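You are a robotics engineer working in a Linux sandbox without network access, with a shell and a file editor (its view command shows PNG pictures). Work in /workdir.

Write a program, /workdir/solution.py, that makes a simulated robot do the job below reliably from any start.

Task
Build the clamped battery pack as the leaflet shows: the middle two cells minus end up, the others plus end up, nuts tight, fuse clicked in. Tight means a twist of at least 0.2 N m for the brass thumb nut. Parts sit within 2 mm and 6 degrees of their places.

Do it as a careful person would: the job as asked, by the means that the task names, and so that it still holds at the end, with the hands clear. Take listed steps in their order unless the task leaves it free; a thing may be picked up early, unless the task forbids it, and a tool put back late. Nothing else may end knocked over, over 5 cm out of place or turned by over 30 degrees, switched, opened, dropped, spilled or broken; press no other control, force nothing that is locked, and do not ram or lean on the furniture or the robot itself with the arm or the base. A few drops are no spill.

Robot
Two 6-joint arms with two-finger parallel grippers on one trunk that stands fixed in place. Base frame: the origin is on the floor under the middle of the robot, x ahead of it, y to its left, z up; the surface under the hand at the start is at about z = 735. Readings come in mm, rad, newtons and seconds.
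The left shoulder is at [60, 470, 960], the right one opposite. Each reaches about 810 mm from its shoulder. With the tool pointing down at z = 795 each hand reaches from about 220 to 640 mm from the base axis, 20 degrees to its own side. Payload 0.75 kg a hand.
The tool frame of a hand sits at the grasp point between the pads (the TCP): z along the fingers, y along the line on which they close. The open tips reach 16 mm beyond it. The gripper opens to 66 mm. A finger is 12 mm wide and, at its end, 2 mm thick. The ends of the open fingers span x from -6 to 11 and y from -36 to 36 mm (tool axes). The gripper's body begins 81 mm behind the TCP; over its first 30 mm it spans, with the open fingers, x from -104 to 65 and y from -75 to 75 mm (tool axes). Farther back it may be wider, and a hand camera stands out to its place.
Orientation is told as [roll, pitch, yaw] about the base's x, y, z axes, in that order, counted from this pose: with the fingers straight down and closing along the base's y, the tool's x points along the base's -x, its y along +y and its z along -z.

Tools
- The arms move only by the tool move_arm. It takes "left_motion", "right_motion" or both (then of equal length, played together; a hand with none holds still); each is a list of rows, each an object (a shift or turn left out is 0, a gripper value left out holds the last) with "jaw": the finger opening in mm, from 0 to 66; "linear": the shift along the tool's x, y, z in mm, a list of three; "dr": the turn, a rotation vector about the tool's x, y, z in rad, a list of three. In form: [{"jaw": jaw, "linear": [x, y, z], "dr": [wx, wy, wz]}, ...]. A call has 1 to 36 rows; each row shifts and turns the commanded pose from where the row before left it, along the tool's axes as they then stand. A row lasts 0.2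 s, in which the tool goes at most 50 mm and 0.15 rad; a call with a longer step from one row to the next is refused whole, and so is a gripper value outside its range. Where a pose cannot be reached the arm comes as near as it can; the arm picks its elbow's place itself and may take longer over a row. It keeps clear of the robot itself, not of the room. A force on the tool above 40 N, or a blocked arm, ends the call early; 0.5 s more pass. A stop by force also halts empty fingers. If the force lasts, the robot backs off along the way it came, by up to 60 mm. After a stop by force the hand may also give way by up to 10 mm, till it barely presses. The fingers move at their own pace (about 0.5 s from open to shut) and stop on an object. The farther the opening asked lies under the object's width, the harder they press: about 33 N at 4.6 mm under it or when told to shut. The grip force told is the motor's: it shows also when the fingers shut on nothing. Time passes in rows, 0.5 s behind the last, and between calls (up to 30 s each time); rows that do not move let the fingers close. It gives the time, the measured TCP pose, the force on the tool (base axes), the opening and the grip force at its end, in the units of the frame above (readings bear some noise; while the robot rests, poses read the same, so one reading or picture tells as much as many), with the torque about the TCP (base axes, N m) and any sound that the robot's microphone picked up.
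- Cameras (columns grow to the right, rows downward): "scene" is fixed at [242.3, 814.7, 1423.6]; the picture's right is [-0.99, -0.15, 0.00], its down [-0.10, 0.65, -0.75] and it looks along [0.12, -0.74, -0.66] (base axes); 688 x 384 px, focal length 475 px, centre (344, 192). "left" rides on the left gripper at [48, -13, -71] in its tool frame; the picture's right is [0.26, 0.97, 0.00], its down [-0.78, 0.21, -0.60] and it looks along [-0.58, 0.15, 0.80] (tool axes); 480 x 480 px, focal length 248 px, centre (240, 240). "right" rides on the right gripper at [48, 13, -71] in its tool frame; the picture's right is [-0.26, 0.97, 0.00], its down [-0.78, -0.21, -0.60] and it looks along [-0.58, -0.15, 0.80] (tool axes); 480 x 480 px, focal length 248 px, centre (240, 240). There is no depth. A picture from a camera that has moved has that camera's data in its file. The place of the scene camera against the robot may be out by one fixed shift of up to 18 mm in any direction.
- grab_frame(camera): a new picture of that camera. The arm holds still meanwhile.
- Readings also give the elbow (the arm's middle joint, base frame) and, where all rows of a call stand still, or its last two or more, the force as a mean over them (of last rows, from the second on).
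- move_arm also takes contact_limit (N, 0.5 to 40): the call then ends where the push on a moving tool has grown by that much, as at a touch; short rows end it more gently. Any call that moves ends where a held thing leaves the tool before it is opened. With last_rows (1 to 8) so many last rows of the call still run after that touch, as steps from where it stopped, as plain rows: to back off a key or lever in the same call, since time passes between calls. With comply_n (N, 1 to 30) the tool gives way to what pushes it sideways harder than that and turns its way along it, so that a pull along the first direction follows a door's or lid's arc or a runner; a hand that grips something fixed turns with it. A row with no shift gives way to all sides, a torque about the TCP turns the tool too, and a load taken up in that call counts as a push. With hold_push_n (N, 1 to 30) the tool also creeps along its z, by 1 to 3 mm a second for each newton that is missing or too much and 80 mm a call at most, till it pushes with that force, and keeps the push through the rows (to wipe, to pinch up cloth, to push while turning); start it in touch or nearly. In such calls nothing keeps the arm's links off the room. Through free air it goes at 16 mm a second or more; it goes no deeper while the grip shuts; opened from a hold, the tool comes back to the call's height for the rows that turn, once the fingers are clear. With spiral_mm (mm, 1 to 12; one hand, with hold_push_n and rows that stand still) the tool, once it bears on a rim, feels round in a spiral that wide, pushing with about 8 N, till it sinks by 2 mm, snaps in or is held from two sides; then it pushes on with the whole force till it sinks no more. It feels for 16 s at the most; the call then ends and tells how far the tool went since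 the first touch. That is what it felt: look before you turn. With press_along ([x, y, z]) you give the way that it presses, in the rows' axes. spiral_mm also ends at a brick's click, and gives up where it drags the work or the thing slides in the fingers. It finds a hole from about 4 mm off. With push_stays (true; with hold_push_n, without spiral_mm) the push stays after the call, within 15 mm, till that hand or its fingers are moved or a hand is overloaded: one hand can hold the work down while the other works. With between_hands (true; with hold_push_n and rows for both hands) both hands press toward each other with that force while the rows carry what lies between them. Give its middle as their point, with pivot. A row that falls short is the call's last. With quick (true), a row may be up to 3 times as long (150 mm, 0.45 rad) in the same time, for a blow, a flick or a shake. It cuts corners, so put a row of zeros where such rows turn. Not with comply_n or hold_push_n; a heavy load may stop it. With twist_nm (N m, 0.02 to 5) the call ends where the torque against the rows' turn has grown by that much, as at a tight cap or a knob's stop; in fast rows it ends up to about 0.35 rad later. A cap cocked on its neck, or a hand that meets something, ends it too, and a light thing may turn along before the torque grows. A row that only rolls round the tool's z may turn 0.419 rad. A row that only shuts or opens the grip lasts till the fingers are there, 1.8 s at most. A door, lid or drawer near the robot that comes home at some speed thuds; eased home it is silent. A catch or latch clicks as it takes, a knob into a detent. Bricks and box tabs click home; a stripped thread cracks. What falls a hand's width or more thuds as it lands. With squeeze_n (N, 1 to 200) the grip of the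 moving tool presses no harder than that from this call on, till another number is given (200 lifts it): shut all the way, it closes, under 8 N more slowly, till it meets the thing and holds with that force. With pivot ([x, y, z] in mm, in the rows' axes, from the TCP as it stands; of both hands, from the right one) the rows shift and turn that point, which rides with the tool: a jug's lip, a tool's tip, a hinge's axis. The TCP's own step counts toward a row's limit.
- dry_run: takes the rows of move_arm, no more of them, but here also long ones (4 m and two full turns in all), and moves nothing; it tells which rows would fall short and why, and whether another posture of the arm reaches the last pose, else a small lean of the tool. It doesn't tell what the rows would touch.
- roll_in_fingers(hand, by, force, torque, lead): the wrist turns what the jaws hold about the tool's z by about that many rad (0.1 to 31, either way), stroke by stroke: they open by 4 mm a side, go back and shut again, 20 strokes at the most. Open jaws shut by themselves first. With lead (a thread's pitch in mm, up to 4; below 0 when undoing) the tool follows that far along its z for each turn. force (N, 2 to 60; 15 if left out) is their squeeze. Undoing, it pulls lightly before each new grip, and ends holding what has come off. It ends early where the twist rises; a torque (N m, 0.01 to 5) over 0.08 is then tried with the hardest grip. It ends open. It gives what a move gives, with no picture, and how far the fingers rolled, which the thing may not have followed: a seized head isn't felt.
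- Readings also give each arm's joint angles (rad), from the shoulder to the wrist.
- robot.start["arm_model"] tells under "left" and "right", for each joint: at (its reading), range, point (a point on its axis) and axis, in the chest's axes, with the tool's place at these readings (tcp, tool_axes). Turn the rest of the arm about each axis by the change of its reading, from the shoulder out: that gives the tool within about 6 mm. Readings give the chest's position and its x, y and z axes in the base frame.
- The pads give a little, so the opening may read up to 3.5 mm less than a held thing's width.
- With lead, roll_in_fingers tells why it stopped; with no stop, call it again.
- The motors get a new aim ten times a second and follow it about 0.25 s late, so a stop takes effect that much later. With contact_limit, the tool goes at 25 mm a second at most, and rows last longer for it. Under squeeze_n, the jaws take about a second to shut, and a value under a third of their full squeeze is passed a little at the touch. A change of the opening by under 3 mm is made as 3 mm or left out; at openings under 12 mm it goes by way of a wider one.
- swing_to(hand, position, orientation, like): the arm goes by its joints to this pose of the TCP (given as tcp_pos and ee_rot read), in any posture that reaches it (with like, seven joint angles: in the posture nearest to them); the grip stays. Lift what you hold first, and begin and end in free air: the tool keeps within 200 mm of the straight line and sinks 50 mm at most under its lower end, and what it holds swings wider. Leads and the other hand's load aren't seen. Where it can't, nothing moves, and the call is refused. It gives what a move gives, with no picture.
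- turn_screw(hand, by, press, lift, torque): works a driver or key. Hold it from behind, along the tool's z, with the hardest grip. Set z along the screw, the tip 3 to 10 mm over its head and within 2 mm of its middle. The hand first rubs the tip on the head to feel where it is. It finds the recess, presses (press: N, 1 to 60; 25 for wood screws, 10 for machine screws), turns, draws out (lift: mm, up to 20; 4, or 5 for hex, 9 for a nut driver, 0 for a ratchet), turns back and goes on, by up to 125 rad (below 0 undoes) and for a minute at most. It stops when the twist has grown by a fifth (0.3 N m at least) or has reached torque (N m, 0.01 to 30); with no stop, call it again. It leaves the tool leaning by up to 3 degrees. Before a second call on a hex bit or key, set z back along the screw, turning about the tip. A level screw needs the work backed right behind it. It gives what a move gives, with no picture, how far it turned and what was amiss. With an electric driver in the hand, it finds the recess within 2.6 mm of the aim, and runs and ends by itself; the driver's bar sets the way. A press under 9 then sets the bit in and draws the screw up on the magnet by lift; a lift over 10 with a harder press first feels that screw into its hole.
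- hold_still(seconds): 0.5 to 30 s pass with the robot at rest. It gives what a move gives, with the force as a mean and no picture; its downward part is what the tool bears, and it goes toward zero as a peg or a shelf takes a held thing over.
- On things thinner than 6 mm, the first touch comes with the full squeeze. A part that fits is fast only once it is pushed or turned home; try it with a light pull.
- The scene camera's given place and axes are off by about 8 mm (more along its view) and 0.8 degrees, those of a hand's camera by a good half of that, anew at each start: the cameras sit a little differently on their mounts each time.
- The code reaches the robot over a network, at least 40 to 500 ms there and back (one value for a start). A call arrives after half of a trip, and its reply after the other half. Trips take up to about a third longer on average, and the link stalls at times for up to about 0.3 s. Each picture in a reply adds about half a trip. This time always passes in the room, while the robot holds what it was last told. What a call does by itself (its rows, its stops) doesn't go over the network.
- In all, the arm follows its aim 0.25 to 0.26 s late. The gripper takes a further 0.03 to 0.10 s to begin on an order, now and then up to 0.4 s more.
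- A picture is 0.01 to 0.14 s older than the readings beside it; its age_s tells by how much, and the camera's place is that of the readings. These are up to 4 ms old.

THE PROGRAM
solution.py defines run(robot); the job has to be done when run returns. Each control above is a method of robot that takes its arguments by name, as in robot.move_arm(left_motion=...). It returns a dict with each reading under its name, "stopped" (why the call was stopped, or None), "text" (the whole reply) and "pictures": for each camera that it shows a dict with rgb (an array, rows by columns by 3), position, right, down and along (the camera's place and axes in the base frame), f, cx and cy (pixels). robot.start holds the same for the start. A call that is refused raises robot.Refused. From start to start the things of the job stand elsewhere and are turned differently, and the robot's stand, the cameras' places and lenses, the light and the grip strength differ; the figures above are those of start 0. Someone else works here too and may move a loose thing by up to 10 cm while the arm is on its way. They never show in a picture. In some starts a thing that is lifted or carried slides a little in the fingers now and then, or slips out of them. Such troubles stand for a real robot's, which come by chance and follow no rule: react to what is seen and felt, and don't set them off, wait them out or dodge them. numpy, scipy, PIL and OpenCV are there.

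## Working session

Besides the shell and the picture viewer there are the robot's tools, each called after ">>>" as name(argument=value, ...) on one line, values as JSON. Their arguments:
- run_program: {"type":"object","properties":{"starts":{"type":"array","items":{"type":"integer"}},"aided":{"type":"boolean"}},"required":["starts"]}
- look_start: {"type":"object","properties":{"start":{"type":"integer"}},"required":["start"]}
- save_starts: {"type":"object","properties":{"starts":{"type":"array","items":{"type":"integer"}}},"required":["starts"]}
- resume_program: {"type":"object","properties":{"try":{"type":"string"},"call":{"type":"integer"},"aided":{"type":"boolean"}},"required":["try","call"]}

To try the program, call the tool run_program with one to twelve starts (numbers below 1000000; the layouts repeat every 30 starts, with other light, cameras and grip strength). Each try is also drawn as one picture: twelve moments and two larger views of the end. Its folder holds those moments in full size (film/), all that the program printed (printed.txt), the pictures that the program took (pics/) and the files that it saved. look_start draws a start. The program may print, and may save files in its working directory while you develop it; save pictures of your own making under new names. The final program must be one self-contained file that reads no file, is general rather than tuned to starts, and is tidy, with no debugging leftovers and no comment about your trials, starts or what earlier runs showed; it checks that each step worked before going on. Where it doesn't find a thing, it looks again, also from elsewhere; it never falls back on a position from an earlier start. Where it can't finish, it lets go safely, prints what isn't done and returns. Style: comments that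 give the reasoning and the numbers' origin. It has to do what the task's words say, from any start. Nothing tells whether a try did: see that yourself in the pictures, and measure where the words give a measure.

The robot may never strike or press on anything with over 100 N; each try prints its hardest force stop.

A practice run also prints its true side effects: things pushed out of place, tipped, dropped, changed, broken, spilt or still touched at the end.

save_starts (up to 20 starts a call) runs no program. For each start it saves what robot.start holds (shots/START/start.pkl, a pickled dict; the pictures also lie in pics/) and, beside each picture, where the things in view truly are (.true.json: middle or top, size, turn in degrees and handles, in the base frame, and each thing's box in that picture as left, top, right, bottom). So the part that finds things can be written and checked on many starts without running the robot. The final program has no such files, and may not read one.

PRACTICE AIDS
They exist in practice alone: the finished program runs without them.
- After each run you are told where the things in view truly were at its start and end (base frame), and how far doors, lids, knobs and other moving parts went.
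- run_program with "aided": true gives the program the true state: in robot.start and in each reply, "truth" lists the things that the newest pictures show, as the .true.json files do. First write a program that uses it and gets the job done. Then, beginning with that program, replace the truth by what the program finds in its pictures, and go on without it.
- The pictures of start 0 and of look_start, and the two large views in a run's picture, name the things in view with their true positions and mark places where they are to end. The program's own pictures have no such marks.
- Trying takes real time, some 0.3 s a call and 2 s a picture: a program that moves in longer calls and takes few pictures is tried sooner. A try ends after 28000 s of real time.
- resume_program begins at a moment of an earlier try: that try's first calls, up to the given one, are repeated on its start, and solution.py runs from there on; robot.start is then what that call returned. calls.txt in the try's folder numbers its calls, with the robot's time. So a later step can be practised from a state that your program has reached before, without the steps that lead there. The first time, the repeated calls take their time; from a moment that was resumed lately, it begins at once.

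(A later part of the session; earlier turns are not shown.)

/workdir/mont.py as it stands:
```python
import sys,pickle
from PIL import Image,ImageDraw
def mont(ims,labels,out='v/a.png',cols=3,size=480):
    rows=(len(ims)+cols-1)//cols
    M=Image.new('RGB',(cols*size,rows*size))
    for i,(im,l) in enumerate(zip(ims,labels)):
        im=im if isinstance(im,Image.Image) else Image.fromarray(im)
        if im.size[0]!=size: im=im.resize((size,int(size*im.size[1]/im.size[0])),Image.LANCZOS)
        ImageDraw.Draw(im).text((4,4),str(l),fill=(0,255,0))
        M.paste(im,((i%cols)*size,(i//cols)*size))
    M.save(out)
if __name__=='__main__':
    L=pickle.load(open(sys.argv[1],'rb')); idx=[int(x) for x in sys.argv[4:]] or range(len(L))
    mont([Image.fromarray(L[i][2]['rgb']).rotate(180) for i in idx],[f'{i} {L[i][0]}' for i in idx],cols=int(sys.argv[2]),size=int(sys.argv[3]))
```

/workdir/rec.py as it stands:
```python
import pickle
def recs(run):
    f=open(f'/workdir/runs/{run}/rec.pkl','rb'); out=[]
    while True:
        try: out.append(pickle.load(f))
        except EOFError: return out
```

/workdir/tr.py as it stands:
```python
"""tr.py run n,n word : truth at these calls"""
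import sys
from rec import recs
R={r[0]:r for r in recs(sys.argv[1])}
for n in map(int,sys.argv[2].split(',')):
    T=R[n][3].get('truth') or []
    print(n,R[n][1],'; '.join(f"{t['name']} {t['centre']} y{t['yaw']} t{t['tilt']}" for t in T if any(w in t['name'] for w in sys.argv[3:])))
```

```bash
cd /workdir && cat src/b_arm.py && cat p_dev.py
```

```text
# ---------------------------------------------------------------------------
# Arms.  Link lengths and joint ranges are those of robot.start["arm_model"].
# The "hand" frame has the tool's axes, with its origin midway between the
# very ends of the fingertips, because those are what has to be placed.
# ---------------------------------------------------------------------------
UPPER_ARM, ELBOW_OFFSET, FOREARM, WRIST_TO_TCP = 300.0, 60.0, 300.0, 199.8
LINK_TO_TOOL = np.array([[0, 0, 1], [0, 1, 0], [-1, 0, 0.0]])
JOINT_LOW = np.array([-3.0, -1.75, 0.36, -1.6, 0.25, -2.85])   # elbow bent, wrist not straight
JOINT_HIGH = np.array([3.0, 1.205, 3.0, 1.6, 2.1, 2.85])
STIFFNESS = np.array([150, 265, 400, 63, 100, 10.4])         # N m for each rad that a joint trails its command
TCP_TO_HAND = pose((3.3, 0, 15.7))
WIDEST = 66.0
# What the readings leave out, and about how large it is: six joint offsets, the shoulder's
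# shift, the roll axis' shift, and the camera's turn about the fingertips.
ERROR_SPREAD = np.array([0.01, 0.02, 0.02, 0.04, 0.04, 0.04, 3, 3, 3, 0.5, 0.5, 0.004, 0.004, 0.004])


def about(axis, angle):
    """Rotations about one coordinate axis, for an array of angles."""
    out = np.zeros(np.shape(angle) + (3, 3))
    i, j = (axis + 1) % 3, (axis + 2) % 3
    out[..., axis, axis] = 1
    out[..., i, i] = out[..., j, j] = np.cos(angle)
    out[..., j, i] = np.sin(angle)
    out[..., i, j] = -np.sin(angle)
    return out


def shoulder(sign):
    return np.array([60.0, 470.0 * sign, 960.0])


def tcp_pose(place, angles):
    return pose(place, Rotation.from_euler('xyz', angles).as_matrix() @ POINT_DOWN)


def forward(joints, sign):
    """TCP poses and elbow places for joint angles (any leading axes)."""
    q = np.moveaxis(joints, -1, 0)
    axes = about(2, -sign * q[0]) @ about(1, q[1])
    elbow = shoulder(sign) + axes @ [ELBOW_OFFSET, 0, UPPER_ARM]
    axes = axes @ about(1, q[2] - math.pi / 2)
    wrist = elbow + axes[..., 0] * FOREARM
    axes = axes @ about(0, -sign * q[3]) @ about(1, q[4]) @ about(0, -sign * q[5])
    return pose(wrist + axes[..., 0] * WRIST_TO_TCP, axes @ LINK_TO_TOOL), elbow


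def inverse(tcp, sign, bend=1):
    """Elbow-up joint angles for TCP poses, with the wrist bent down (1) or up (-1).  Out of reach, the elbow is straight."""
    wrist = tcp[..., :3, 3] - WRIST_TO_TCP * tcp[..., :3, 2] - shoulder(sign)
    bearing = np.arctan2(wrist[..., 1], wrist[..., 0])
    span, upper = norm(wrist, axis=-1), math.hypot(UPPER_ARM, ELBOW_OFFSET)
    kink = math.atan2(ELBOW_OFFSET, UPPER_ARM)
    rise = np.arccos(np.clip((upper ** 2 + span ** 2 - FOREARM ** 2) / (2 * upper * span), -1, 1))
    crook = np.arccos(np.clip((span ** 2 - upper ** 2 - FOREARM ** 2) / (2 * upper * FOREARM), -1, 1))
    lift, fold = np.arccos(wrist[..., 2] / span) - rise - kink, crook + kink
    forearm = about(2, bearing) @ about(1, lift + fold - math.pi / 2)
    rest = np.swapaxes(forearm, -1, -2) @ tcp[..., :3, :3] @ LINK_TO_TOOL.T
    return np.stack([-sign * bearing, lift, fold,
                     -sign * np.arctan2(bend * rest[..., 1, 0], -bend * rest[..., 2, 0]),
                     bend * np.arccos(np.clip(rest[..., 0, 0], -1, 1)),
                     -sign * np.arctan2(bend * rest[..., 0, 1], bend * rest[..., 0, 2])], -1)


def jacobian(function, values, nudge=1e-6):
    middle = function(values)
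    return middle, np.array([function(values + e) - middle for e in np.eye(len(values)) * nudge]).T / nudge


class Trouble(Exception):
    """A step did not go as planned."""


class Arm:
    """One arm: where its hand truly is, and moves that allow for the joints' friction."""

    def __init__(self, robot, side):
        self.robot, self.side, self.sign = robot, side, 1 if side == 'left' else -1
        self.errors = np.zeros(len(ERROR_SPREAD))
        self.mount = None            # the camera's pose in the hand frame
        self.wood = np.zeros(3)      # the bench's colour in that camera
        self.held = None             # the thing in the fingers
        self.clasp = 0.0             # their opening when they took it
        self.command = None          # the TCP pose last commanded, None where that is not known
        self.bend = 1                # the wrist is bent down, but up (-1) while the hand holds the pack down
        self.heard = ''              # the sounds since this was last cleared
        self.read(robot.start)

    def read(self, reply):
        """Take in a reply.  The rounded joint angles are refined with the TCP and elbow readings."""
        get = lambda name: np.array(reply[f'{self.side}_{name}'], float)
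        told = get('joint angles')[[0, 1, 3, 4, 5, 6]]
        tcp = tcp_pose(get('tcp_pos'), get('ee_rot'))

        def misfit(joints):
            at, elbow = forward(joints, self.sign)
            off = unstep(inv(tcp) @ at)
            return np.r_[off[:3] / 0.1, (elbow - get('elbow')) / 0.1, off[3:] / 7e-4, (joints - told) / 7e-4]

        off, slope = jacobian(misfit, told)
        self.joints = told - np.linalg.lstsq(slope, off, rcond=None)[0]
        self.jaw, self.force, self.torque = float(get('gripper_width')), get('ft_force'), get('wrist_torque')
        self.text, self.heard = reply['text'], self.heard + str(reply.get('heard') or '')

    def hand_at(self, joints, errors=None):
        errors = self.errors if errors is None else errors
        tcp = forward(joints + errors[:6], self.sign)[0]
        return pose(errors[6:9]) @ tcp @ pose((*errors[9:11], 0)) @ TCP_TO_HAND

    def camera_at(self, joints, errors):
        return self.hand_at(joints, errors) @ pose(axes=rot(errors[11:])) @ self.mount

    def joints_for(self, hands):
        tcp = pose(-self.errors[6:9]) @ hands @ inv(pose((*self.errors[9:11], 0)) @ TCP_TO_HAND)
        return inverse(tcp, self.sign, self.bend) - self.errors[:6]

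    def reaches(self, hands, margin=0.0):
        joints = self.joints_for(hands) * (1, 1, 1, 1, self.bend, 1)
        return ((joints > JOINT_LOW + margin) & (joints < JOINT_HIGH - margin)).all(-1)

    @property
    def hand(self):
        return self.hand_at(self.joints)

    def lag(self, joints, way):
        """How far each joint rests from its command after moving the given way (-1 to 1).

        Measured in free air: a sag under gravity, and a friction band that at
        the shoulder grows with the wrist's distance from it.
        """
        tcp = forward(joints, self.sign)[0]
        out = norm((tcp[:3, 3] - WRIST_TO_TCP * tcp[:3, 2] - shoulder(self.sign))[:2])
        sag = np.array([0, 0.054 * out - 0.5, 8.5, 0, -0.8, 0])
        band = np.array([2.4, 0.026 * out + 9.5, 9.0, 2.2, 4.5, 3.0])
        return (sag - band * way) / 1000

    def jump(self, joints):
        """Swing to these joint angles, which also makes the commanded pose known."""
        tcp = forward(joints, self.sign)[0]
        place, turn = tcp[:3, 3].round(1), Rotation.from_matrix(tcp[:3, :3] @ POINT_DOWN).as_euler('xyz').round(3)
        try:
            self.read(self.robot.swing_to(hand=self.side, position=place.tolist(), orientation=turn.tolist(),
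                                          like=np.insert(joints, 2, 0).tolist()))
            self.command = tcp_pose(place, turn)
        except self.robot.Refused:       # the reading is then the best guess at it
            self.command = forward(self.joints, self.sign)[0]

    def play(self, commands, jaw=None, **options):
        """Command these joint angles row by row.  Tells whether all rows ran."""
        if self.command is None:
            self.jump(self.joints - self.lag(self.joints, 0))      # this leaves the arm where it is
        rows = []
        for tcp in forward(np.array(commands), self.sign)[0]:
            move = unstep(inv(self.command) @ tcp)
            roll = norm(move[:3]) < 0.2 and norm(move[3:5]) < 3e-4 and abs(move[5]) > 0.1
            for left in range(int(max(norm(move[:3]) / 48, norm(move[3:]) / (0.41 if roll else 0.145))) + 1, 0, -1):   # row limits
                # The robot takes rows to 0.1 mm and 0.1 mrad; summing just those keeps the command exact.
                move = unstep(inv(self.command) @ tcp) / left
                move = np.r_[move[:3].round(1), move[3:].round(4)] * (np.eye(6)[5] if roll else 1)
                self.command = self.command @ step(move)
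                rows.append({'linear': move[:3].tolist(), 'dr': move[3:].tolist()})
        if jaw is not None:
            rows[0]['jaw'] = float(jaw)
        for first in range(0, len(rows), 36):
            reply = self.robot.move_arm(**{f'{self.side}_motion': rows[first:first + 36]}, **options)
            self.read(reply)
            if reply['stopped']:
                self.command = None
                raise Trouble(f'the {self.side} arm {reply["stopped"]}')
            if self.held and not self.holds():
                raise Trouble(f'the {self.held.shape.name} has slipped out of the fingers')
            if 'out of reach' in self.text or 'would meet' in self.text:
                self.command = None
                return False
        return True

    def holds(self):
        """Whether the fingers, which are told to shut, still stand as far apart as when they took their load."""
        return self.held is not None and self.jaw > self.clasp - 3

    def follow(self, path, **options):
        """Go through these joint angles, each commanded with the lag that its way there brings."""
        path = np.vstack([self.joints, path])
        # Under a milliradian or so a joint does better to stay where it is stuck.
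        ways = np.tanh(np.diff(path, axis=0) * min(len(path) - 1, 6) / 1e-3)
        commands = [q - self.lag(q, way) for q, way in zip(path[1:], ways)]
        # A first row takes up most of the friction, or the lighter joints would set off before the shoulder.
        return self.play([path[0] - self.lag(path[0], 0.7 * ways[0])] + commands, **options)

    def straight(self, start, end, pace):
        """Joint angles along a straight move of the hand, by `pace` mm a row."""
        move = unstep(inv(start) @ end)
        count = int(max(norm(move[:3]) / pace, norm(move[3:]) / 0.1)) + 1
        return self.joints_for(np.array([between(start, end, (i + 1) / count) for i in range(count)]))

    def line(self, hand, pace=10.0, **options):
        return self.follow(self.straight(self.hand, hand, pace), **options)

    def land(self, hand, aside, tall, back=Z * 7, tries=4):
        """Come to rest within `aside` mm of a pose sideways and `tall` mm in height.

        The joints stick about a millimetre off, anew each time, so a poor landing is simply done again.
        """
        aim = hand
        for attempt in range(tries):
            above = pose(back) @ aim
            self.follow(np.vstack([self.straight(self.hand, above, 10), self.straight(above, aim, 4)]))
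            off = self.hand[:3, 3] - hand[:3, 3]
            if norm(off[:2]) < aside * (1 + attempt / 8) and abs(off[2]) < tall * (1 + attempt / 8):
                return True
            aim = pose(-np.clip(off, -3, 3) / (attempt + 2)) @ aim       # allow for the mean miss so far
        return False

    def push(self, rest, force, rows=6):
        """Change over to pushing with a force (base axes), where the hand is held up at the joint angles `rest`.

        A command straight ahead would bend the soft arm and drag the work sideways, so each joint is given its own torque.
        """
        give = force @ jacobian(lambda joints: self.hand_at(joints)[:3, 3], rest)[1] / 1000 / STIFFNESS
        command = rest + give - self.lag(rest, np.tanh(give / 0.005))
        start = rest if self.command is None else inverse(self.command, self.sign, self.bend)
        self.play(np.linspace(start, command, rows + 1)[1:])

    def settle(self):
        """Command every joint to the middle of its friction band, where the jitter of the motors' aim cannot move it."""
        self.push(self.joints, np.zeros(3), 2)

    def roll(self, angle):
        """Roll the wrist alone, clockwise as seen from above, and come to rest."""
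        angles = np.r_[np.linspace(0, angle, int(abs(angle) / 0.4) + 2)[1:], angle, angle]
        self.play(inverse(self.command, self.sign) - self.sign * angles[:, None] * np.eye(6)[5])

    def twist(self, angle, push, piece, enough):
        """Push down and roll clockwise by an angle, piece by piece, till `enough` says so of the twist that is read.

        Gives the angle turned.
        """
        rest, count = self.joints, math.ceil(angle / piece)
        self.push(rest, -Z * push, 3)
        for _ in range(count):
            self.roll(angle / count)
            # Where one pad slips, the hand walks round the other; far off the axis, the reading is no twist of the thing's.
            if norm(np.diff(forward(np.array([rest, self.joints]), self.sign)[0][:, :3, 3], axis=0)) > 6.5 or enough(self.torque[2]):
                break
        turned = self.sign * (rest - self.joints)[5]
        self.settle()       # else the hand would drop as the fingers open
        return turned

    def grip(self, jaw):
        reply = self.robot.move_arm(**{f'{self.side}_motion': [{'jaw': float(jaw)}]})
        self.read(reply)
        if reply['stopped']:
            self.command = None
import pickle,copyreg,traceback,os,time,json,sys
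_SH={s.name:s for s in list(COUNTS)+[RODS,WELL,STAND,PACK]}
class _P(pickle.Pickler):
    def persistent_id(s,o):
        if isinstance(o,Shape) and o.name in _SH: return o.name
        if isinstance(o,Rec): return 'robot'
        if isinstance(o,Task): return 'task%d'%TASKS.index(o)
def _load(f,robot):
    class U(pickle.Unpickler):
        def persistent_load(s,p): return robot if p=='robot' else TASKS[int(p[4:])] if p.startswith('task') else _SH[p]
        def find_class(s,m,n): return globals()[n] if n in('Job','Arm','World','Thing','Fit','Move') else super().find_class(m,n)
    return U(f).load()
class _P2(_P):
    def reducer_override(s,o):
        if type(o).__name__ in('Job','Arm','World','Thing','Fit','Move'): return (copyreg._reconstructor,(dict,dict,{'__cls':type(o).__name__}),None,None,iter(o.__dict__.items()))
        return NotImplemented
def _thaw(o,seen):
    if id(o) in seen: return seen[id(o)]
    if isinstance(o,dict) and '__cls' in o:
        x=seen[id(o)]=object.__new__(globals()[o['__cls']]); x.__dict__.update({k:_thaw(v,seen) for k,v in o.items() if k!='__cls'}); return x
    if isinstance(o,dict): return {k:_thaw(v,seen) for k,v in o.items()}
    if isinstance(o,list):
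        x=seen[id(o)]=[]; x+=[_thaw(v,seen) for v in o]; return x
    return o
def thaw(path,robot):
    k,n,j=_load(open(path,'rb'),robot); return k,n,_thaw(j,{})
class Rec:
    Refused=Exception
    def __init__(s,robot): s.r=robot; s.start=robot.start; s.n=0; s.f=open('rec.pkl','wb'); s.Refused=robot.Refused; s.dump('start',{},robot.start); s.t=0
    def dump(s,name,kw,rep):
        rep=dict(rep); rep['pictures']={c:{k:v for k,v in p.items() if k!='rgb'} for c,p in (rep.get('pictures') or {}).items()}; pickle.dump((s.n,name,kw,rep),s.f); s.f.flush()
    def __getattr__(s,name):
        def call(**kw):
            s.n+=1; rep=getattr(s.r,name)(**kw); s.dump(name,kw,rep); s.t=rep.get('t',s.t)
            if rep.get('heard'): LOG('NOTE heard',name,rep['heard'])
            if rep.get('stopped') or 'out of reach' in rep['text'] or 'would meet' in rep['text']: LOG('!!',name,rep.get('stopped'),'' if rep.get('stopped') else rep['text'][:160].replace('\n',' '))
            return rep
        return call
R=None; LOGF=None; CFG={}
def LOG(*a,loud=False):
    t=' '.join(np.array2string(np.asarray(x,float),precision=1,suppress_small=True,separator=',').replace(' ','') if isinstance(x,(np.ndarray,tuple)) else ('%.2f'%x if isinstance(x,float) else str(x)) for x in a)
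    LOGF.write(f'{R.n:4d} {R.t:6.0f} {t}\n'); LOGF.flush()
    if loud: print(R.n,t)
def six(T): v=unstep(T); return np.r_[v[:3],v[3:]/DEG]
def wrapm(cls,name,before=None,after=None):
    f=getattr(cls,name)
    def g(s,*a,**k):
        c=before(s,*a,**k) if before else None
        r=f(s,*a,**k)
        if after: after(s,c,r,*a,**k)
        return r
    setattr(cls,name,g)
FITS=[('none',None)]*3; TQ=[]
def _fit(v,c,r,shape,guess,prior,blockers=(),*a,**k): v.__dict__.setdefault('drawn',[]).append((shape,r,blockers)); FITS[:]=FITS[-3:]+[(shape.name,r)]
def fs(k=-1): n,f=FITS[k]; return f'{n[:4]}:'+('%.2f/%.2f'%(f.share,f.shown) if f else 'None')
def instrument():
    wrapm(View,'fit',after=_fit)
    wrapm(Arm,'land',lambda s,*a,**k:R.n,lambda s,c,r,hand,*a,**k:LOG('  land',r,R.n-c,(s.hand-hand)[:3,3],'F',s.force))
    wrapm(Arm,'line',None,lambda s,c,r,hand,pace=10,**k:pace<5 and LOG('  line z%.1f'%(hand[2,3]-TABLE),(s.hand-hand)[:3,3],'F',s.force))
    wrapm(Arm,'grip',None,lambda s,c,r,j,**k:LOG('  grip',float(j),s.jaw))
    wrapm(Job,'recover',lambda s,t:LOG(' RECOVER',str(t)[:90],loud=True))
    wrapm(Job,'find_pack',lambda s:s.pack,lambda s,c,r:LOG(' FINDPACK',six(inv(c)@s.pack)))
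    wrapm(World,'forget',lambda s,t:LOG(' FORGET',t.shape.name,t.middle))
    wrapm(Job,'check_held',lambda s,v,*a:v.arm.held.grip,lambda s,c,r,v,*a:LOG('  held',r,fs(),six(v.arm.held.grip@inv(c))))
    wrapm(Job,'sight_pack',lambda s,*a,**k:s.pack,lambda s,c,r,*a,**k:LOG('  pack',r,fs(-2),fs(),six(inv(c)@s.pack)))
    wrapm(Job,'offset',None,lambda s,c,r,v,task,thing,span:LOG('  offset',thing.shape.name,fs(),None if r is None else s.miss(thing,s.pack@thing.seat@r),None if r is None else six(r)[3:]))
    wrapm(Job,'inspect',None,lambda s,c,r,v,task,*a:task in s.done or LOG(' NOT SEATED',task.words,loud=True))
    wrapm(Job,'pick',lambda s,t,m:(LOG(' pick',t.shape.name,t.middle,m.arm.side,'cost',float(m.cost),'w',float(m.width),'lean %.0f'%(angle_between((t.pose@m.grip)[:3,2],-Z)/DEG),'to',m.end[:3,3]),t.pose)[1],lambda s,c,r,t,m:LOG('  picked',r,fs(),(t.pose-c)[:3,3]))
    wrapm(Job,'aim',None,lambda s,c,r,arm,*a:LOG('  miss',s.miss(arm.held),six(inv(s.pack@arm.held.seat)@arm.held.pose)[3:]))
    wrapm(Job,'sink',None,lambda s,c,r,*a:LOG('  sink',r))
    wrapm(Job,'search',lambda s,sh,*a:LOG(' SEARCH',sh.name,loud=True))
    wrapm(Job,'set_down',lambda s,t,m:LOG(' set_down',m.end[:3,3],'%.0f'%(yaw_of(m.end)/DEG)))
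    wrapm(Arm,'twist',lambda s,*a:(TQ.clear(),s.hand)[1],lambda s,c,r,*a:LOG('  twist %.2f'%r,' '.join('%d'%(100*t[0]) for t in TQ[1:-1]),'F',TQ[-2][1].round(),(TQ[-2][2]-c)[:3,3]))
    wrapm(Arm,'play',None,lambda s,*a,**k:TQ.append((s.torque[2],s.force,s.hand)))
    wrapm(Arm,'push',None,lambda s,c,r,rest,f,*a:s.held and s.held.shape is FUSE and s.held.seat is not None and LOG('  push',float(f[2]),JOB.miss(s.held,s.hand@s.held.grip),'F',s.force,s.heard[-20:]))
    wrapm(Job,'hold_down',None,lambda s,c,r,a,n,o:LOG(' hold',a.side,(a.hand[:3,3]-carry(n.pose,Z*18.5)),'F',a.force,'q',a.joints*10))
    wrapm(Job,'let_up',lambda s,a:LOG(' letup',a.hand[:3,3],'F',a.force))
    wrapm(Job,'stroke',None,lambda s,c,r,a,n,*b:LOG(' turn',n.seat[:3,3],s.pack[:2,3],'%.0f'%(yaw_of(s.pack)/DEG)))
    wrapm(Job,'vantage',None,lambda s,c,r,v,h:LOG('  vantage',rot(-Z*yaw_of(h))@(r-h)[:3,3]))
def save(job,k):
    with open(f'ck{k}.pkl','wb') as f: _P2(f).dump((k,R.n,job))
def dostep(job,k):
    if k==17: job.clamp(); LOG('TIGHT',job.tight,loud=not job.tight)
    else: job.survey() if k==-2 else job.place_base() if k==-1 else job.withdraw() if k==19 else job.do(TASKS[:min(k,17)+1])
def run(robot):
    global R,LOGF,JOB
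    R=Rec(robot); LOGF=open('log.txt','w'); instrument(); cfg=CFG; t0=time.process_time(); w0=time.time()
    try:
        k0=-2
        if robot.start['t']>1:
            k0,R.n,job=thaw(cfg['resume'].replace('NN',os.getcwd().split('start')[-1].split('_')[0]),R)
            for a in job.arms: a.read(robot.start); a.bend=1
            for t in job.world.things+job.world.stays: t.__dict__.setdefault('askew',False); t.__dict__.setdefault('twists',[0,0])
        else: job=Job(R)
        JOB=job
        for k in range(k0,cfg.get('upto',20)):
            if k>-2: save(job,k)
            LOG('STEP',k,TASKS[k].words if 0<=k<17 else '','wall %d cpu %d'%(time.time()-w0,time.process_time()-t0))
            dostep(job,k)
        save(job,k+1)
    except Exception as e:
        LOG('FAIL',k,repr(e),loud=True); LOGF.write(traceback.format_exc()); LOGF.flush()
    print('wall',round(time.time()-w0),'calls',R.n,'cpu',round(time.process_time()-t0),__import__('resource').getrusage(0).ru_maxrss//1000)
```

```bash
cd /workdir && sed -n 150,265p src/c_shapes.py; cat ck.py vw.py lib.py | head -120; cat m49.py m53.py
```

```text
def with_rods(shape):
    for x in (-ROD_X, ROD_X):
        shape.post(x, 0, 2.9, 10, ROD_TOP - 1, weight=0.6, foot=0, top=0.5).ring(x, 0, 1.9, ROD_TOP, 0.5)      # chamfered
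    return shape


BASE = with_rods(labelled(slab('base', 29, 10, 1, divider=-12), 10))
BASE.edges[BASE.edges[:, 2] == 0, 2] = 2       # its sides end 2 mm over the bench
LOWER = bored(slab('lower frame', 28, 12, 2), 12, 4.1, 10)
UPPER = bored(slab('upper frame', 28, 7, 1, divider=12), 7, 3.5, 9.5)
TERMINAL = bored(labelled(slab('terminal plate', 28, 8, 1), 8), 8, 3.5)
TERMINAL.box(17, 7, 8, 19, foot=1, gap=1.5).rectangle(0, 0, 11.2, 2, 19, 0.5)      # the fuse holder and its slot
TERMINAL.post(24, 18.5, 4.3, 8, 15, top=0.3).post(-24, 18.5, 4.3, 8, 15, top=0.3)
NARROW = Shape('narrow plate', crease=0.15).box(10.5, 23, 0, 4, corner=2, foot=1, gap=1.5)
WIDE = Shape('wide plate', crease=0.15).box(22.5, 23, 0, 4, corner=2, foot=1, gap=1.5)
CELL = Shape('cell', 0).post(0, 0, 9, 0.8, 64.5, weight=0.6, foot=0.6, top=0)       # z points to its plus end
CELL.ring(0, 0, 7.35, 0.1, 2.0, -Z).ring(0, 0, 9, 9.3, 1.5, None)                   # the minus cap and the black band
CELL.ring(0, 0, 9, 63, 0.6, None).ring(0, 0, 7.95, 64.5, 2.0).ring(0, 0, 3.45, 65.2, 0.7)      # the plus cap
SLEEVE = Shape('sleeve', 0).post(0, 0, 8, 0, 46).ring(0, 0, 3.3, 46).ring(0, 0, 3.3, 0, face=-Z)
NUT = Shape('nut', 0).post(0, 0, 12.4, 5, 14, foot=0.6).ring(0, 0, 2.7, 14, 2.0)
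NUT.post(0, 0, 7, 0, 5, weight=0.2, foot=0, top=0)
FUSE = Shape('fuse').box(14.3, 4.35, 10, 30, foot=0.7, gap=1.5)
FUSE.box(4.1, 0.5, 0, 10, foot=1, gap=1.5, x=6).box(4.1, 0.5, 0, 10, foot=1, gap=1.5, x=-6)
RODS = with_rods(Shape('rods'))
PACK = Shape('pack', 1).solid((-62, -28, 0), (62, 28, 91)).solid((-17, -7, 91), (17, 7, 102))       # as it is carried
PACK.post(ROD_X, 0, 12.4, 96, 106, 0, 0, 0).post(-ROD_X, 0, 12.4, 96, 106, 0, 0, 0)
PACK.edges = TERMINAL.edges + np.eye(13)[2] * 83       # what shows of it is the terminal plate
SLABS, PLATES = (BASE, LOWER, UPPER, TERMINAL), (NARROW, WIDE)
COUNTS = {BASE: 1, LOWER: 1, UPPER: 1, TERMINAL: 1, WIDE: 2, NARROW: 2, CELL: 6, SLEEVE: 2, NUT: 2, FUSE: 1}


class Stance:
    """A way that a part can rest on the bench, and the pattern of colour that it then shows."""

    def __init__(self, shape, rests, pattern, usual=True):
        self.shape, self.rests = shape, rests      # its possible poses in the pattern's frame
        self.pattern = pattern                     # (colour, height, points, weight); weight below 0: not this colour
        self.usual = usual                         # False: only after a fall
        self.round = shape.ends == 0 and rests[0][2, 2] > 0.5


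def oblong(colour, half_x, half_y, z):
    def rim(grow):
        corners = np.array([(1, 1), (-1, 1), (-1, -1), (1, -1), (1, 1)]) * (half_x + grow, half_y + grow)
        return np.vstack([np.linspace(a, b, 11)[1::2] for a, b in zip(corners, corners[1:])])
    return [(colour, z, rim(-2.5), 0.5), (colour, z, rim(3), -0.5)]


def circle(radius):
    return about(2, np.linspace(0, 2 * math.pi, 12, endpoint=False))[:, :2, 0] * radius


def washer(colour, radius, z):
    return [(colour, z, circle(0.68 * radius), 0.5), (colour, z, circle(0.5), -0.25),
            (colour, z, circle(radius + 3), -0.25)]


def standing_cell(floor, in_block):
    """A bright cap over a purple side, with or without the block's grey round it."""
    return [('white', floor + 65, circle(4.5), 0.3), ('white', floor + 65, circle(9.5), -0.2),
            *(('purple', floor + z, np.zeros((1, 2)), 0.1) for z in (24, 32, 40)),
            ('grey', BLOCK_TOP, circle(14), 0.2 if in_block else -0.2)]


def lying(length, radius):
    """A thing on its side, its middle over the origin, pointing either way along x."""
    return [pose(Z * radius, rot(Z * turn) @ rot(Y * 90 * DEG) @ rot(Z * 90 * DEG)) @ pose(-Z * length / 2)
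            for turn in (0, math.pi)]


EITHER_WAY = [pose(), flat(0, 0, 0, math.pi)]
END_OVER_END = pose(Z * 65, rot(X * math.pi))                # of a cell
LOOKALIKE = {BASE: EITHER_WAY[1], UPPER: EITHER_WAY[1], TERMINAL: EITHER_WAY[1], CELL: END_OVER_END,
             WIDE: flat(0, 0, 0, 90 * DEG)}
RACK, BLOCK_FLOOR, BLOCK_TOP, FUSE_STAND = 12, 4, 20, 6      # how high the rack, cell block and stand carry their parts
WELL = Shape('cell block').solid((-21, -21, 0), (21, 21, BLOCK_TOP))
STAND = Shape('fuse stand').solid((-16, -7, -FUSE_STAND), (16, 7, 9))       # in the fuse's frame
STANCES = [
    Stance(UPPER, EITHER_WAY, oblong('orange', 62, 28, 7)),
    Stance(LOWER, [pose()], oblong('grey', 62, 28, 12)),
    Stance(BASE, EITHER_WAY, oblong('grey', 62, 29, 10)),
    Stance(TERMINAL, EITHER_WAY, oblong('grey', 62, 28, 8)),
    *(Stance(plate, [pose(Z * z)], oblong('orange', half, 23, z + 4), usual=z > 0)
      for plate, half in ((WIDE, 22.5), (NARROW, 10.5)) for z in (RACK, 0)),
    Stance(CELL, [pose(Z * BLOCK_FLOOR), pose(Z * BLOCK_FLOOR) @ END_OVER_END], standing_cell(BLOCK_FLOOR, True)),
    Stance(CELL, [pose(), END_OVER_END], standing_cell(0, False)),
    Stance(CELL, lying(65, 9)[:1], oblong('purple', 29, 9, 9), usual=False),
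    Stance(SLEEVE, [pose()], washer('white', 8, 46)),
    Stance(SLEEVE, lying(46, 8)[:1], oblong('white', 23, 8, 8), usual=False),
    Stance(NUT, [pose()], washer('yellow', 12.4, 14)),
    Stance(NUT, lying(19, 12.4), oblong('yellow', 6, 12.4, 12.4), usual=False),
    Stance(FUSE, [pose(Z * FUSE_STAND)], oblong('yellow', 14.5, 4.5, FUSE_STAND + 30)),
    Stance(FUSE, lying(40, 4.5), oblong('yellow', 10, 14.5, 9)),
    Stance(PACK, EITHER_WAY, oblong('grey', 62, 28, 91)),
]


def finger_edges(jaw):
    """The fingers' edges that their own camera sees against the bench, in the hand frame."""
    shape = Shape('fingers')
    for side in (1, -1):
        for start, end, weight, gap in (((4.8, 0, 0), (-4.9, 0, 0), 1, 1),
                                        ((-4.9, 0, 0), (-26.7, 6.05, -60.7), 1, 2),
                                        ((4.8, 2.03, 0), (12.7, 19.1, -39), 1, 1.5),
                                        ((-2, 2, -19.5), (-21, 7.4, -71.7), 0.5, 2)):
            shape.line(*(np.add(p, Y * jaw / 2) * (1, side, 1) for p in (start, end)), X, -Z, weight, gap)
    return shape


def finger_hulls(jaw):
    """Corners of the convex pieces of both fingers: tapered blade, knuckle and carriage."""
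    pieces = [[(x, y, 0) for x in (-4.9, 4.8) for y in (0, 2)]
              + [(x, y, z) for x, z in ((16.1, -55.7), (-28.5, -65.7)) for y in (5, 26.5)],
              [(x, y, z) for x, z in ((16.1, -54.7), (26, -62), (26.5, -71), (20, -85), (-33.5, -85), (-33.5, -70),
                                      (-26.5, -60.7)) for y in (5, 27)]]
    return [(np.array(piece) + Y * jaw / 2) * (1, side, 1) for piece in pieces for side in (1, -1)]
"""load a checkpoint into the CURRENT source"""
from lib import *
exec(open('/workdir/p_dev.py').read().split('class Rec:')[0]); 
class Rec: pass
def job_at(run,k): return thaw(f'/workdir/runs/{run}/ck{k}.pkl',None)[2]
from ck import *
from rec import recs
from sh import files
import functools
@functools.cache
def RF(run): return {r[0]:r for r in recs(run)},files(run)
def view_at(run,n,job):
    R,F=RF(run); side=R[n][2]['camera']; arm=job.arms[side=='right']; k=n-1
    while R[k][1]=='grab_frame': k-=1
    arm.read(R[k][3]); arm.held=None
    return View(dict(R[n][3]['pictures'][side],rgb=cv2.imread(F[n])[...,::-1].copy()),arm)
def last_views(run,k,count):
    _,n,job=thaw(f'/workdir/runs/{run}/ck{k}.pkl',None); ns=[m for m in RF(run)[1] if m<=n][-count:]
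    return job,[view_at(run,m,job) for m in ns]
import glob,pickle,sys,time
exec(compile(''.join(open(p).read() for p in sorted(glob.glob('/workdir/src/[a-y]_*.py'))),'/workdir/solution.py','exec'))
from mont import mont
from scipy.spatial import cKDTree
np.set_printoptions(suppress=True,linewidth=200)
class Fake:
    start=None
def fake_arm(side):
    a=Arm.__new__(Arm); a.side=side; a.sign=1 if side=='left' else -1; a.errors=np.zeros(14); a.mount=None; a.held=None; return a
def mkview(a,d):
    a.joints=d['q']; a.jaw=d['jaw']; return View(d['pic'],a)
def draw(v,items,size=480,crop=True,col=(0,255,0)):
    uv=np.vstack([v.outline(sh,T)[1] for sh,T in items]+[np.zeros((0,2))])
    if crop and len(uv):
        lo,hi=uv.min(0)-10,uv.max(0)+10; side=(hi-lo).max(); lo=(lo+hi-side)/2
    else: lo,side=np.zeros(2),480
    M=np.array([[-1,0,lo[0]+side],[0,-1,lo[1]+side]])*(size/side); im=cv2.warpAffine(v.rgb,M,(size,size),flags=cv2.INTER_CUBIC)
    for p in uv@M[:,:2].T+M[:,2]: cv2.circle(im,tuple((p*16).astype(int)),12 if crop else 6,col,-1,cv2.LINE_AA,4)
    return im
SHP={'pack base':BASE,'lower cell frame':LOWER,'upper cell frame':UPPER,'terminal plate':TERMINAL,'narrow copper plate':NARROW,'wide copper plate':WIDE,'pack cell':CELL,'spacer sleeve':SLEEVE,'brass thumb nut':NUT}
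def truths(D):
    S={}
    for d in D:
        for t in d.get('truth') or []:
            if t['name'] in SHP: S[t['name'],tuple(t['centre'])]=(SHP[t['name']],flat(*t['centre'][:2],t['foot_top_z'][0],t['yaw']*DEG))
    return list(S.values())
class Stay:
    def __init__(s,sh,p): s.shape,s.pose,s.fits=sh,p,[]
def load010(st):
    D=pickle.load(open(f'/workdir/runs/010_start{st}/log.pkl','rb'))[:-1]; M=pickle.load(open('/workdir/mounts010.pkl','rb'))
    A=[fake_arm(s) for s in('left','right')]
    for a in A: a.mount=M[st,a.side]
    return A,[mkview(A[d['side']=='right'],d) for d in D if d['tag']=='view'],truths(D)
def setwood(A,V):
    for a in A:
        W=[]
        for v in V:
            if v.arm is a:
                c=carry(inv(v.camera),grid(np.arange(280,620,10),np.arange(0,350,10),[735])); uv=v.pixels(c); u=(uv[v.shows(uv)&(c[:,2]>10)]+.5).astype(int); W.append(v.smooth[u[:,1],u[:,0]])
        a.wood=np.median(np.log(np.vstack(W)+4),0).astype('f4')
BYNAME={s.name:s for s in COUNTS}
def world010(st):
    A,V,T=load010(st); e,th=pickle.load(open(f'/workdir/v/w{st}.pkl','rb')); W=World(A); W.things=[Thing(BYNAME[n],p) for n,p in th]
    for a,x in zip(A,e): a.errors=x
    setwood(A,V); P=np.array([W.all(sh)[0].pose[:2,3] for sh in SLABS]); Q=np.array([[p[:2,3] for s,p in T if s is sh][0] for sh in SLABS])
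    p,q=P-P.mean(0),Q-Q.mean(0); a=math.atan2((q[:,0]*p[:,1]-q[:,1]*p[:,0]).sum(),(p*q).sum()); M=flat(*P.mean(0),0,a)@flat(*-Q.mean(0))
    return A,V,[(s,M@p) for s,p in T],W
def measure(make,d,items,rounds=4,free=None,sink=.7,lean=.004):
    """items: [view, pose(base frame), blockers]"""
    free=free or list(d)
    for _ in range(rounds):
        Hs=np.eye(len(free))*.3; gs=np.zeros(len(free)); sh=make(d); alt=[make({**d,k:d[k]+1e-5}) for k in free]; Q=[]
        for v,at,bl in items:
            f=v.sight(sh,at,3,sink,lean,bl)
            if not good(f,.65,.4): continue
            T=f.place; eye=inv(T)[:3,3]; P,uv,n,W=v.outline(sh,T,[(o,inv(v.camera)@p) for o,p in bl]); allP=sh.samples(eye)[0]; idx=cKDTree(allP).query(P)[1]; off,c=v.seek_edges(sh,uv,n,2)
            AP=[a.samples(eye)[0] for a in alt]
            if any(len(a)!=len(allP) for a in AP): continue
            res=lambda P,T:(v.pixels(carry(T,P))*n).sum(1); r0=res(P,T)
            Jp=np.array([(res(a[idx],T)-r0)/1e-5 for a in AP]).T; Jt=np.array([(res(P,T@step(e*1e-5))-r0)/1e-5 for e in np.eye(6)]).T
            w=np.sqrt(W*c**2/(c**2+25)/(1+(off/.6)**2))[:,None]; ax=np.kron(np.eye(2),f.pose[:3,:3]); Pr=ax.T@spread((9,9,sink),(lean,lean,1))@ax
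            Jp=Jp*w;Jt=Jt*w;r=off*w[:,0]; Htt=inv(Jt.T@Jt+Pr); gt=Jt.T@r-Pr@unstep(inv(at)@f.pose); B=Jp.T@Jt
            Hs+=Jp.T@Jp-B@Htt@B.T; gs+=Jp.T@r-B@Htt@gt; Q.append(f)
        for k,x in zip(free,np.linalg.solve(Hs,gs)): d[k]+=x
    print(len(Q),'share %.2f'%np.mean([f.share for f in Q]),{k:f'{d[k]:.2f}±{e:.2f}' for k,e in zip(free,np.sqrt(np.diag(inv(Hs))))}); return Q
BYNAME.update({'rods':RODS,'cell block':WELL})
def views(run):
    out={}
    for n,d in pickle.load(open(f'/workdir/v/V_{run}.pkl','rb')).items():
        a=fake_arm(d['side']); a.errors,a.mount,a.wood,a.joints,a.jaw=d['err'],d['mount'],d['wood'],d['joints'],d['jaw']
        v=out[n]=View(dict(rgb=d['rgb'],f=d['f'],cx=d['c'][0]+.5,cy=d['c'][1]+.5),a); v.held=d['held'] and (BYNAME[d['held'][0]],d['held'][1])
        v.old=[(BYNAME[s],p,[(BYNAME[o],q) for o,q in b]) for s,p,b in d['drawn'] if p is not None]
    return out
def six(T): v=unstep(T); return np.r_[v[:3],v[3:]/DEG]
import sys,glob,os,cv2,io,time
from rec import recs
from sh import files
run=sys.argv[1]; G={}; exec(compile(open('solution.py').read(),'sol','exec'),G); RR=recs(run)[:120]; by={r[0]:r for r in RR}; F=files(run)
class Fk:
    Refused=Exception; n=0; t=0; start=RR[0][3]
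    def __getattr__(s,name):
        def call(**kw):
            s.n+=1; n,nm,k,rep=by[s.n]; assert nm==name,(s.n,nm,name); rep=dict(rep)
            rep['pictures']={c:dict(p,rgb=cv2.imread(F[n])[...,::-1].copy()) for c,p in rep['pictures'].items()}
            return rep
        return call
hw('start'); job=G['Job'](Fk())
import cProfile,pstats
pr=cProfile.Profile(); pr.enable()
try: job.survey()
except Exception as e: print(repr(e))
hw('survey'); W=job.world; print(W.missing())
pr.disable()
for t in W.all(G['FUSE']): print(t.middle.round(), t.pose[:3,:3].round(2).tolist())
from rp import *
import sys
run=sys.argv[1]
G,job,V=replay(run,-2); globals().update({k:G[k] for k in('inv','carry','pose','FUSE','STANCES','yaw_of','DEG','Thing','best_of','good','levelled','TABLE','norm')})
W=job.world; W.things=[t for t in W.things if t.shape is not FUSE]; vs=[v for n,v in V.items() if v.cam is not False]; keepn=[]
for n,v in V.items():
    v.drawn=[]
    if v.cam is False: continue
    for k,st in enumerate(s for s in STANCES if s.shape is FUSE):
        for at in v.candidates(st,W.things):
            fits={W.sight(v,Thing(FUSE,at@r),6):r for r in st.rests}; f=best_of(fits)
            if f and f.share>.5:
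                th=Thing(FUSE,levelled(f.pose,at@fits[f])); d=v.drawn[:]; w=W.weigh(th,st,th.pose@inv(fits[f]),vs)
                print(n,k,at[:2,3],round(yaw_of(at)/DEG),'fit %.2f/%.2f'%(f.share,f.shown),'w %.2f'%w,th.middle, 'dist',round(norm(v.camera[:3,3]-th.middle))); keepn.append((n,f,v))
ims=[]
for n,f,v in keepn[:12]: v.drawn=[(FUSE,f,[])]; ims.append(show(v,size=300))
mont(ims,[k[0] for k in keepn[:12]],'v/a.png',4,300)
```

```bash
cd /workdir && export OMP_NUM_THREADS=1 OPENBLAS_NUM_THREADS=1; cat runs/038_start32/log.txt | head -30; ls runs/038_start32 | head; cat rp.py; python3 tr.py 038_start32 60 cell block
```

```text
   0      0 STEP -2  wall 0 cpu 0
   5      8   grip 20.00 20.40
   7      9   grip 35.00 35.40
   9     10   grip 50.00 50.40
  36     61   grip 20.00 20.00
  38     62   grip 35.00 35.20
  40     63   grip 50.00 50.00
  62     94  SEARCH cell
 127    303 FAIL -2 Trouble('a cell is nowhere to be seen')
Traceback (most recent call last):
  File "solution.py", line 2390, in run
    dostep(job,k)
    ~~~~~~^^^^^^^
  File "solution.py", line 2375, in dostep
    else: job.survey() if k==-2 else job.place_base() if k==-1 else job.withdraw() if k==19 else job.do(TASKS[:min(k,17)+1])
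          ~~~~~~~~~~^^
  File "solution.py", line 1693, in survey
    self.search(shape)
    ~~~~~~~~~~~^^^^^^^
  File "solution.py", line 2340, in g
    r=f(s,*a,**k)
  File "solution.py", line 1721, in search
    raise Trouble(f'a {shape.name} is nowhere to be seen')
<run_path>.Trouble: a cell is nowhere to be seen
calls.txt
film
film.png
log.txt
pics
printed.txt
rec.pkl
solution.py
"""replay(run,k0,k1): rerun the run's own solution.py on its recorded replies; gives namespace and views"""
import glob,pickle,os,cv2,numpy as np,io
from rec import recs
from mont import mont
np.set_printoptions(suppress=True,linewidth=200,precision=2)
def replay(run,k0,k1=None,src=None):
    d=f'/workdir/runs/{run}'; G={}; exec(compile(open(src or d+'/solution.py').read(),'sol','exec'),G); RR=recs(run)
    pics=[p for p in sorted(glob.glob(d+'/pics/*.png'),key=lambda p:int(os.path.basename(p).split('_')[0])) if not os.path.basename(p).startswith('000')]
    grabs=[r for r in RR if r[1]=='grab_frame']; pics=pics[-len(grabs):]; files={r[0]:p for r,p in zip(grabs,pics)}; by={r[0]:r for r in RR}
    class F:
        Refused=Exception; n=0; t=0; start=RR[0][3]
        def __getattr__(s,name):
            def call(**kw):
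                s.n+=1; n,nm,k,rep=by[s.n]; assert nm==name,(s.n,nm,name); s.t=rep.get('t',s.t)
                for c,p in rep['pictures'].items(): p['rgb']=cv2.imread(files[n])[...,::-1].copy()
                return rep
            return call
    R=G['R']=F(); G['LOGF']=io.StringIO(); G['instrument'](); V={}
    def keep(s,c,r,arm): V[R.n]=r; r.cam=arm.mount is not None and r.camera; r.held=arm.held and (arm.held.shape,arm.held.grip); r.file=files[R.n]
    G['wrapm'](G['Job'],'look',after=keep)
    if k0==-2: job=G['Job'](R)
    else: k,R.n,job=G['thaw'](f'{d}/ck{k0}.pkl',R)
    try:
        for k in range(k0,k1 if k1 is not None else k0+1): G['dostep'](job,k) if 'dostep' in G else job.survey() if k==-2 else job.place_base() if k==-1 else job.do(G['TASKS'][k])
    except Exception as e: print('ended',repr(e))
    return G,job,V
COL=[(0,255,0),(255,0,255),(0,200,255),(255,255,0),(255,0,0)]
def show(v,which=None,size=600,crop=None,dots=True):
    items=[x for x in getattr(v,'drawn',[]) if x[1] and (which is None or x[0].name in which)]
    UV=[v.outline(sh,f.place,bl)[1] for sh,f,bl in items]
    if crop is None and UV:
        uv=np.vstack(UV); lo,hi=uv.min(0)-10,uv.max(0)+10; side=(hi-lo).max(); lo=(lo+hi-side)/2
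    elif crop in(None,0): lo,side=np.zeros(2),480
    else: lo,side=np.array(crop[:2]),crop[2]
    M=np.array([[-1,0,lo[0]+side],[0,-1,lo[1]+side]])*(size/side); im=cv2.warpAffine(v.rgb,M,(size,size),flags=cv2.INTER_CUBIC)
    for k,uv in enumerate(UV if dots else []):
        for p in uv@M[:,:2].T+M[:,2]: cv2.circle(im,tuple((p*16).astype(int)),14,COL[k%5],-1,cv2.LINE_AA,4)
    return im
def sheet(V,ns,cols=3,size=520,out='v/a.png',**k): mont([show(V[n],size=size,**k) for n in ns],ns,out,cols,size)
def keep(run,V): pickle.dump({n:dict(rgb=v.rgb,f=v.focal,c=v.centre,joints=v.joints,jaw=v.jaw,err=v.arm.errors,mount=v.arm.mount,wood=v.arm.wood,side=v.arm.side,held=v.held and (v.held[0].name,v.held[1]),drawn=[(s.name,f and f.place,[(o.name,p) for o,p in b]) for s,f,b in getattr(v,'drawn',[])]) for n,v in V.items()},open(f'/workdir/v/V_{run}.pkl','wb'))
60 swing_to lower cell frame [379.0, 53.0, 741.0] y-6.0 t0; pack cell [356.0, -67.0, 771.0] y-101.0 t0; pack cell [390.0, -116.0, 771.0] y-101.0 t0; pack cell [340.0, -150.0, 771.0] y-101.0 t180; pack cell [397.0, -75.0, 771.0] y-101.0 t180; pack cell [348.0, -109.0, 771.0] y-101.0 t0; pack cell [382.0, -158.0, 771.0] y-101.0 t0; upper cell frame [538.0, 301.0, 740.0] y-91.0 t0
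```

```bash
cd /workdir && cat m55.py m52.py; grep -n "STEP 18" -A25 runs/038_start73/log.txt | cut -c1-160 | head -50; grep -n "STEP 17" -A400 runs/038_start73/log.txt | grep -E "pick|set_down|RECOVER|FINDPACK|hold " | cut -c1-160
```

```text
from ck import *
job=job_at('037_start43',16) if 0 else thaw('runs/037_start43/ck16.pkl',None)[2]
W=job.world; task=TASKS[16]; print(job.pack[:3,3],yaw_of(job.pack)/DEG)
th=[t for t in W.all(NUT) if t.seat is None][0]; print(th.pose.round(2))
seat=job.pack@task.seat; end=Station(W,th,seat,task.gate+30); start=Station(W,th,th.pose)
for a in W.arms: print(a.side,'start',start.postures[a].min(),'end',end.postures[a].min(), min(start.best_turn(a,r)[0] for r in range(len(GRIPS[NUT].costs))), min(end.best_turn(a,r)[0] for r in range(len(GRIPS[NUT].costs))))
sp,cr,po=relay_spots(W,th); print(len(sp),(sp[:,2,2]>.9).sum())
print(plan_relay(W,th,start,end,sp,cr,po).cost)
from ck import *
for run,k,ti in(('037_start43',16,16),('037_start49',16,16),('037_start29',18,17)):
    job=job_at(run,k); W=job.world; task=TASKS[ti]
    th=[t for t in W.all(task.shape) if t.seat is None][0]; print(run,'pack',job.pack[:3,3].round(),round(yaw_of(job.pack)/DEG),'thing',th.middle.round(),th.pose[:3,:3].round(2).tolist())
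    seat=job.pack@pose(Z*task.drop)@task.seat; end=Station(W,th,seat,task.gate+30); st=Station(W,th,th.pose); print(' seat',seat[:3,3].round())
    for a in W.arms:
        print(' ',a.side,'d_start',norm(th.middle[:2]-shoulder(a.sign)[:2]).round(),'d_end',norm(seat[:2,3]-shoulder(a.sign)[:2]).round(),'start',st.postures[a].min().round(1),min(st.best_turn(a,r)[0] for r in range(len(GRIPS[th.shape].costs))),'end',end.postures[a].min().round(1),min(end.best_turn(a,r)[0] for r in range(len(GRIPS[th.shape].costs))),'noRise',ease(a,th.shape,seat).min().round(1),ease(a,th.shape,seat,0).min().round(1), a.errors[:6].round(3))
617: 884   1515 STEP 18  wall 2415 cpu 125
618- 884   1515  FORGET fuse [543.4,-6.2,739.5]
619- 884   1515  RECOVER no hand can take the fuse
620- 891   1538  FINDPACK [-0.1,0.7,-0.1,-0.,0.,-0.]
621- 891   1538  SEARCH fuse
622- 899   1564  FORGET fuse [543.6,-6.4,739.5]
623- 899   1564  RECOVER no hand can take the fuse
624- 906   1587  FINDPACK [0.2,-0.1,0.,-0.,0.,-0.1]
625- 906   1587  SEARCH fuse
626- 914   1612  FORGET fuse [543.7,-6.,739.5]
627- 914   1612  RECOVER no hand can take the fuse
628- 921   1635  FINDPACK [-0.4,-0.1,-0.2,-0.,0.,0.]
629- 921   1635  SEARCH fuse
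630- 929   1661  FORGET fuse [543.7,-6.2,739.5]
631- 929   1661  RECOVER no hand can take the fuse
632- 936   1684  FINDPACK [0.3,0.2,-0.2,-0.,0.,0.]
633- 936   1684  SEARCH fuse
634- 944   1710  FORGET fuse [543.9,-6.1,739.5]
635- 944   1710  RECOVER no hand can take the fuse
636- 951   1733  FINDPACK [-0.1,-0.2,0.5,-0.,-0.,-0.1]
637- 951   1733  SEARCH fuse
638- 959   1759  FORGET fuse [544.,-6.2,739.5]
639- 959   1759  RECOVER no hand can take the fuse
640- 966   1781  FINDPACK [-0.2,0.1,-0.6,-0.,0.,0.1]
641- 966   1781  SEARCH fuse
642- 974   1807 FAIL 18 Trouble('the fuse could not be built in')
570- 767   1299  hold left [0.4,-3.2,-1.8] F [-1.3,2.1,19.2] q [9.,4.8,21.6,-8.5,-6.9,4.1]
584- 809   1368  RECOVER the fingers have missed the nut
585- 816   1387  FINDPACK [1.2,-1.8,-0.4,-0.1,-0.2,1.1]
589- 826   1413  hold left [2.,-2.6,-1.1] F [-0.5,-1.4,17.9] q [9.4,4.7,22.,-6.6,-6.7,3.2]
607- 864   1481  hold right [5.6,2.8,1.1] F [0.3,-0.6,19.2] q [6.6,4.5,22.3,-11.2,-9.,5.]
619- 884   1515  RECOVER no hand can take the fuse
620- 891   1538  FINDPACK [-0.1,0.7,-0.1,-0.,0.,-0.]
623- 899   1564  RECOVER no hand can take the fuse
624- 906   1587  FINDPACK [0.2,-0.1,0.,-0.,0.,-0.1]
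627- 914   1612  RECOVER no hand can take the fuse
628- 921   1635  FINDPACK [-0.4,-0.1,-0.2,-0.,0.,0.]
631- 929   1661  RECOVER no hand can take the fuse
632- 936   1684  FINDPACK [0.3,0.2,-0.2,-0.,0.,0.]
635- 944   1710  RECOVER no hand can take the fuse
636- 951   1733  FINDPACK [-0.1,-0.2,0.5,-0.,-0.,-0.1]
639- 959   1759  RECOVER no hand can take the fuse
640- 966   1781  FINDPACK [-0.2,0.1,-0.6,-0.,0.,0.1]
```

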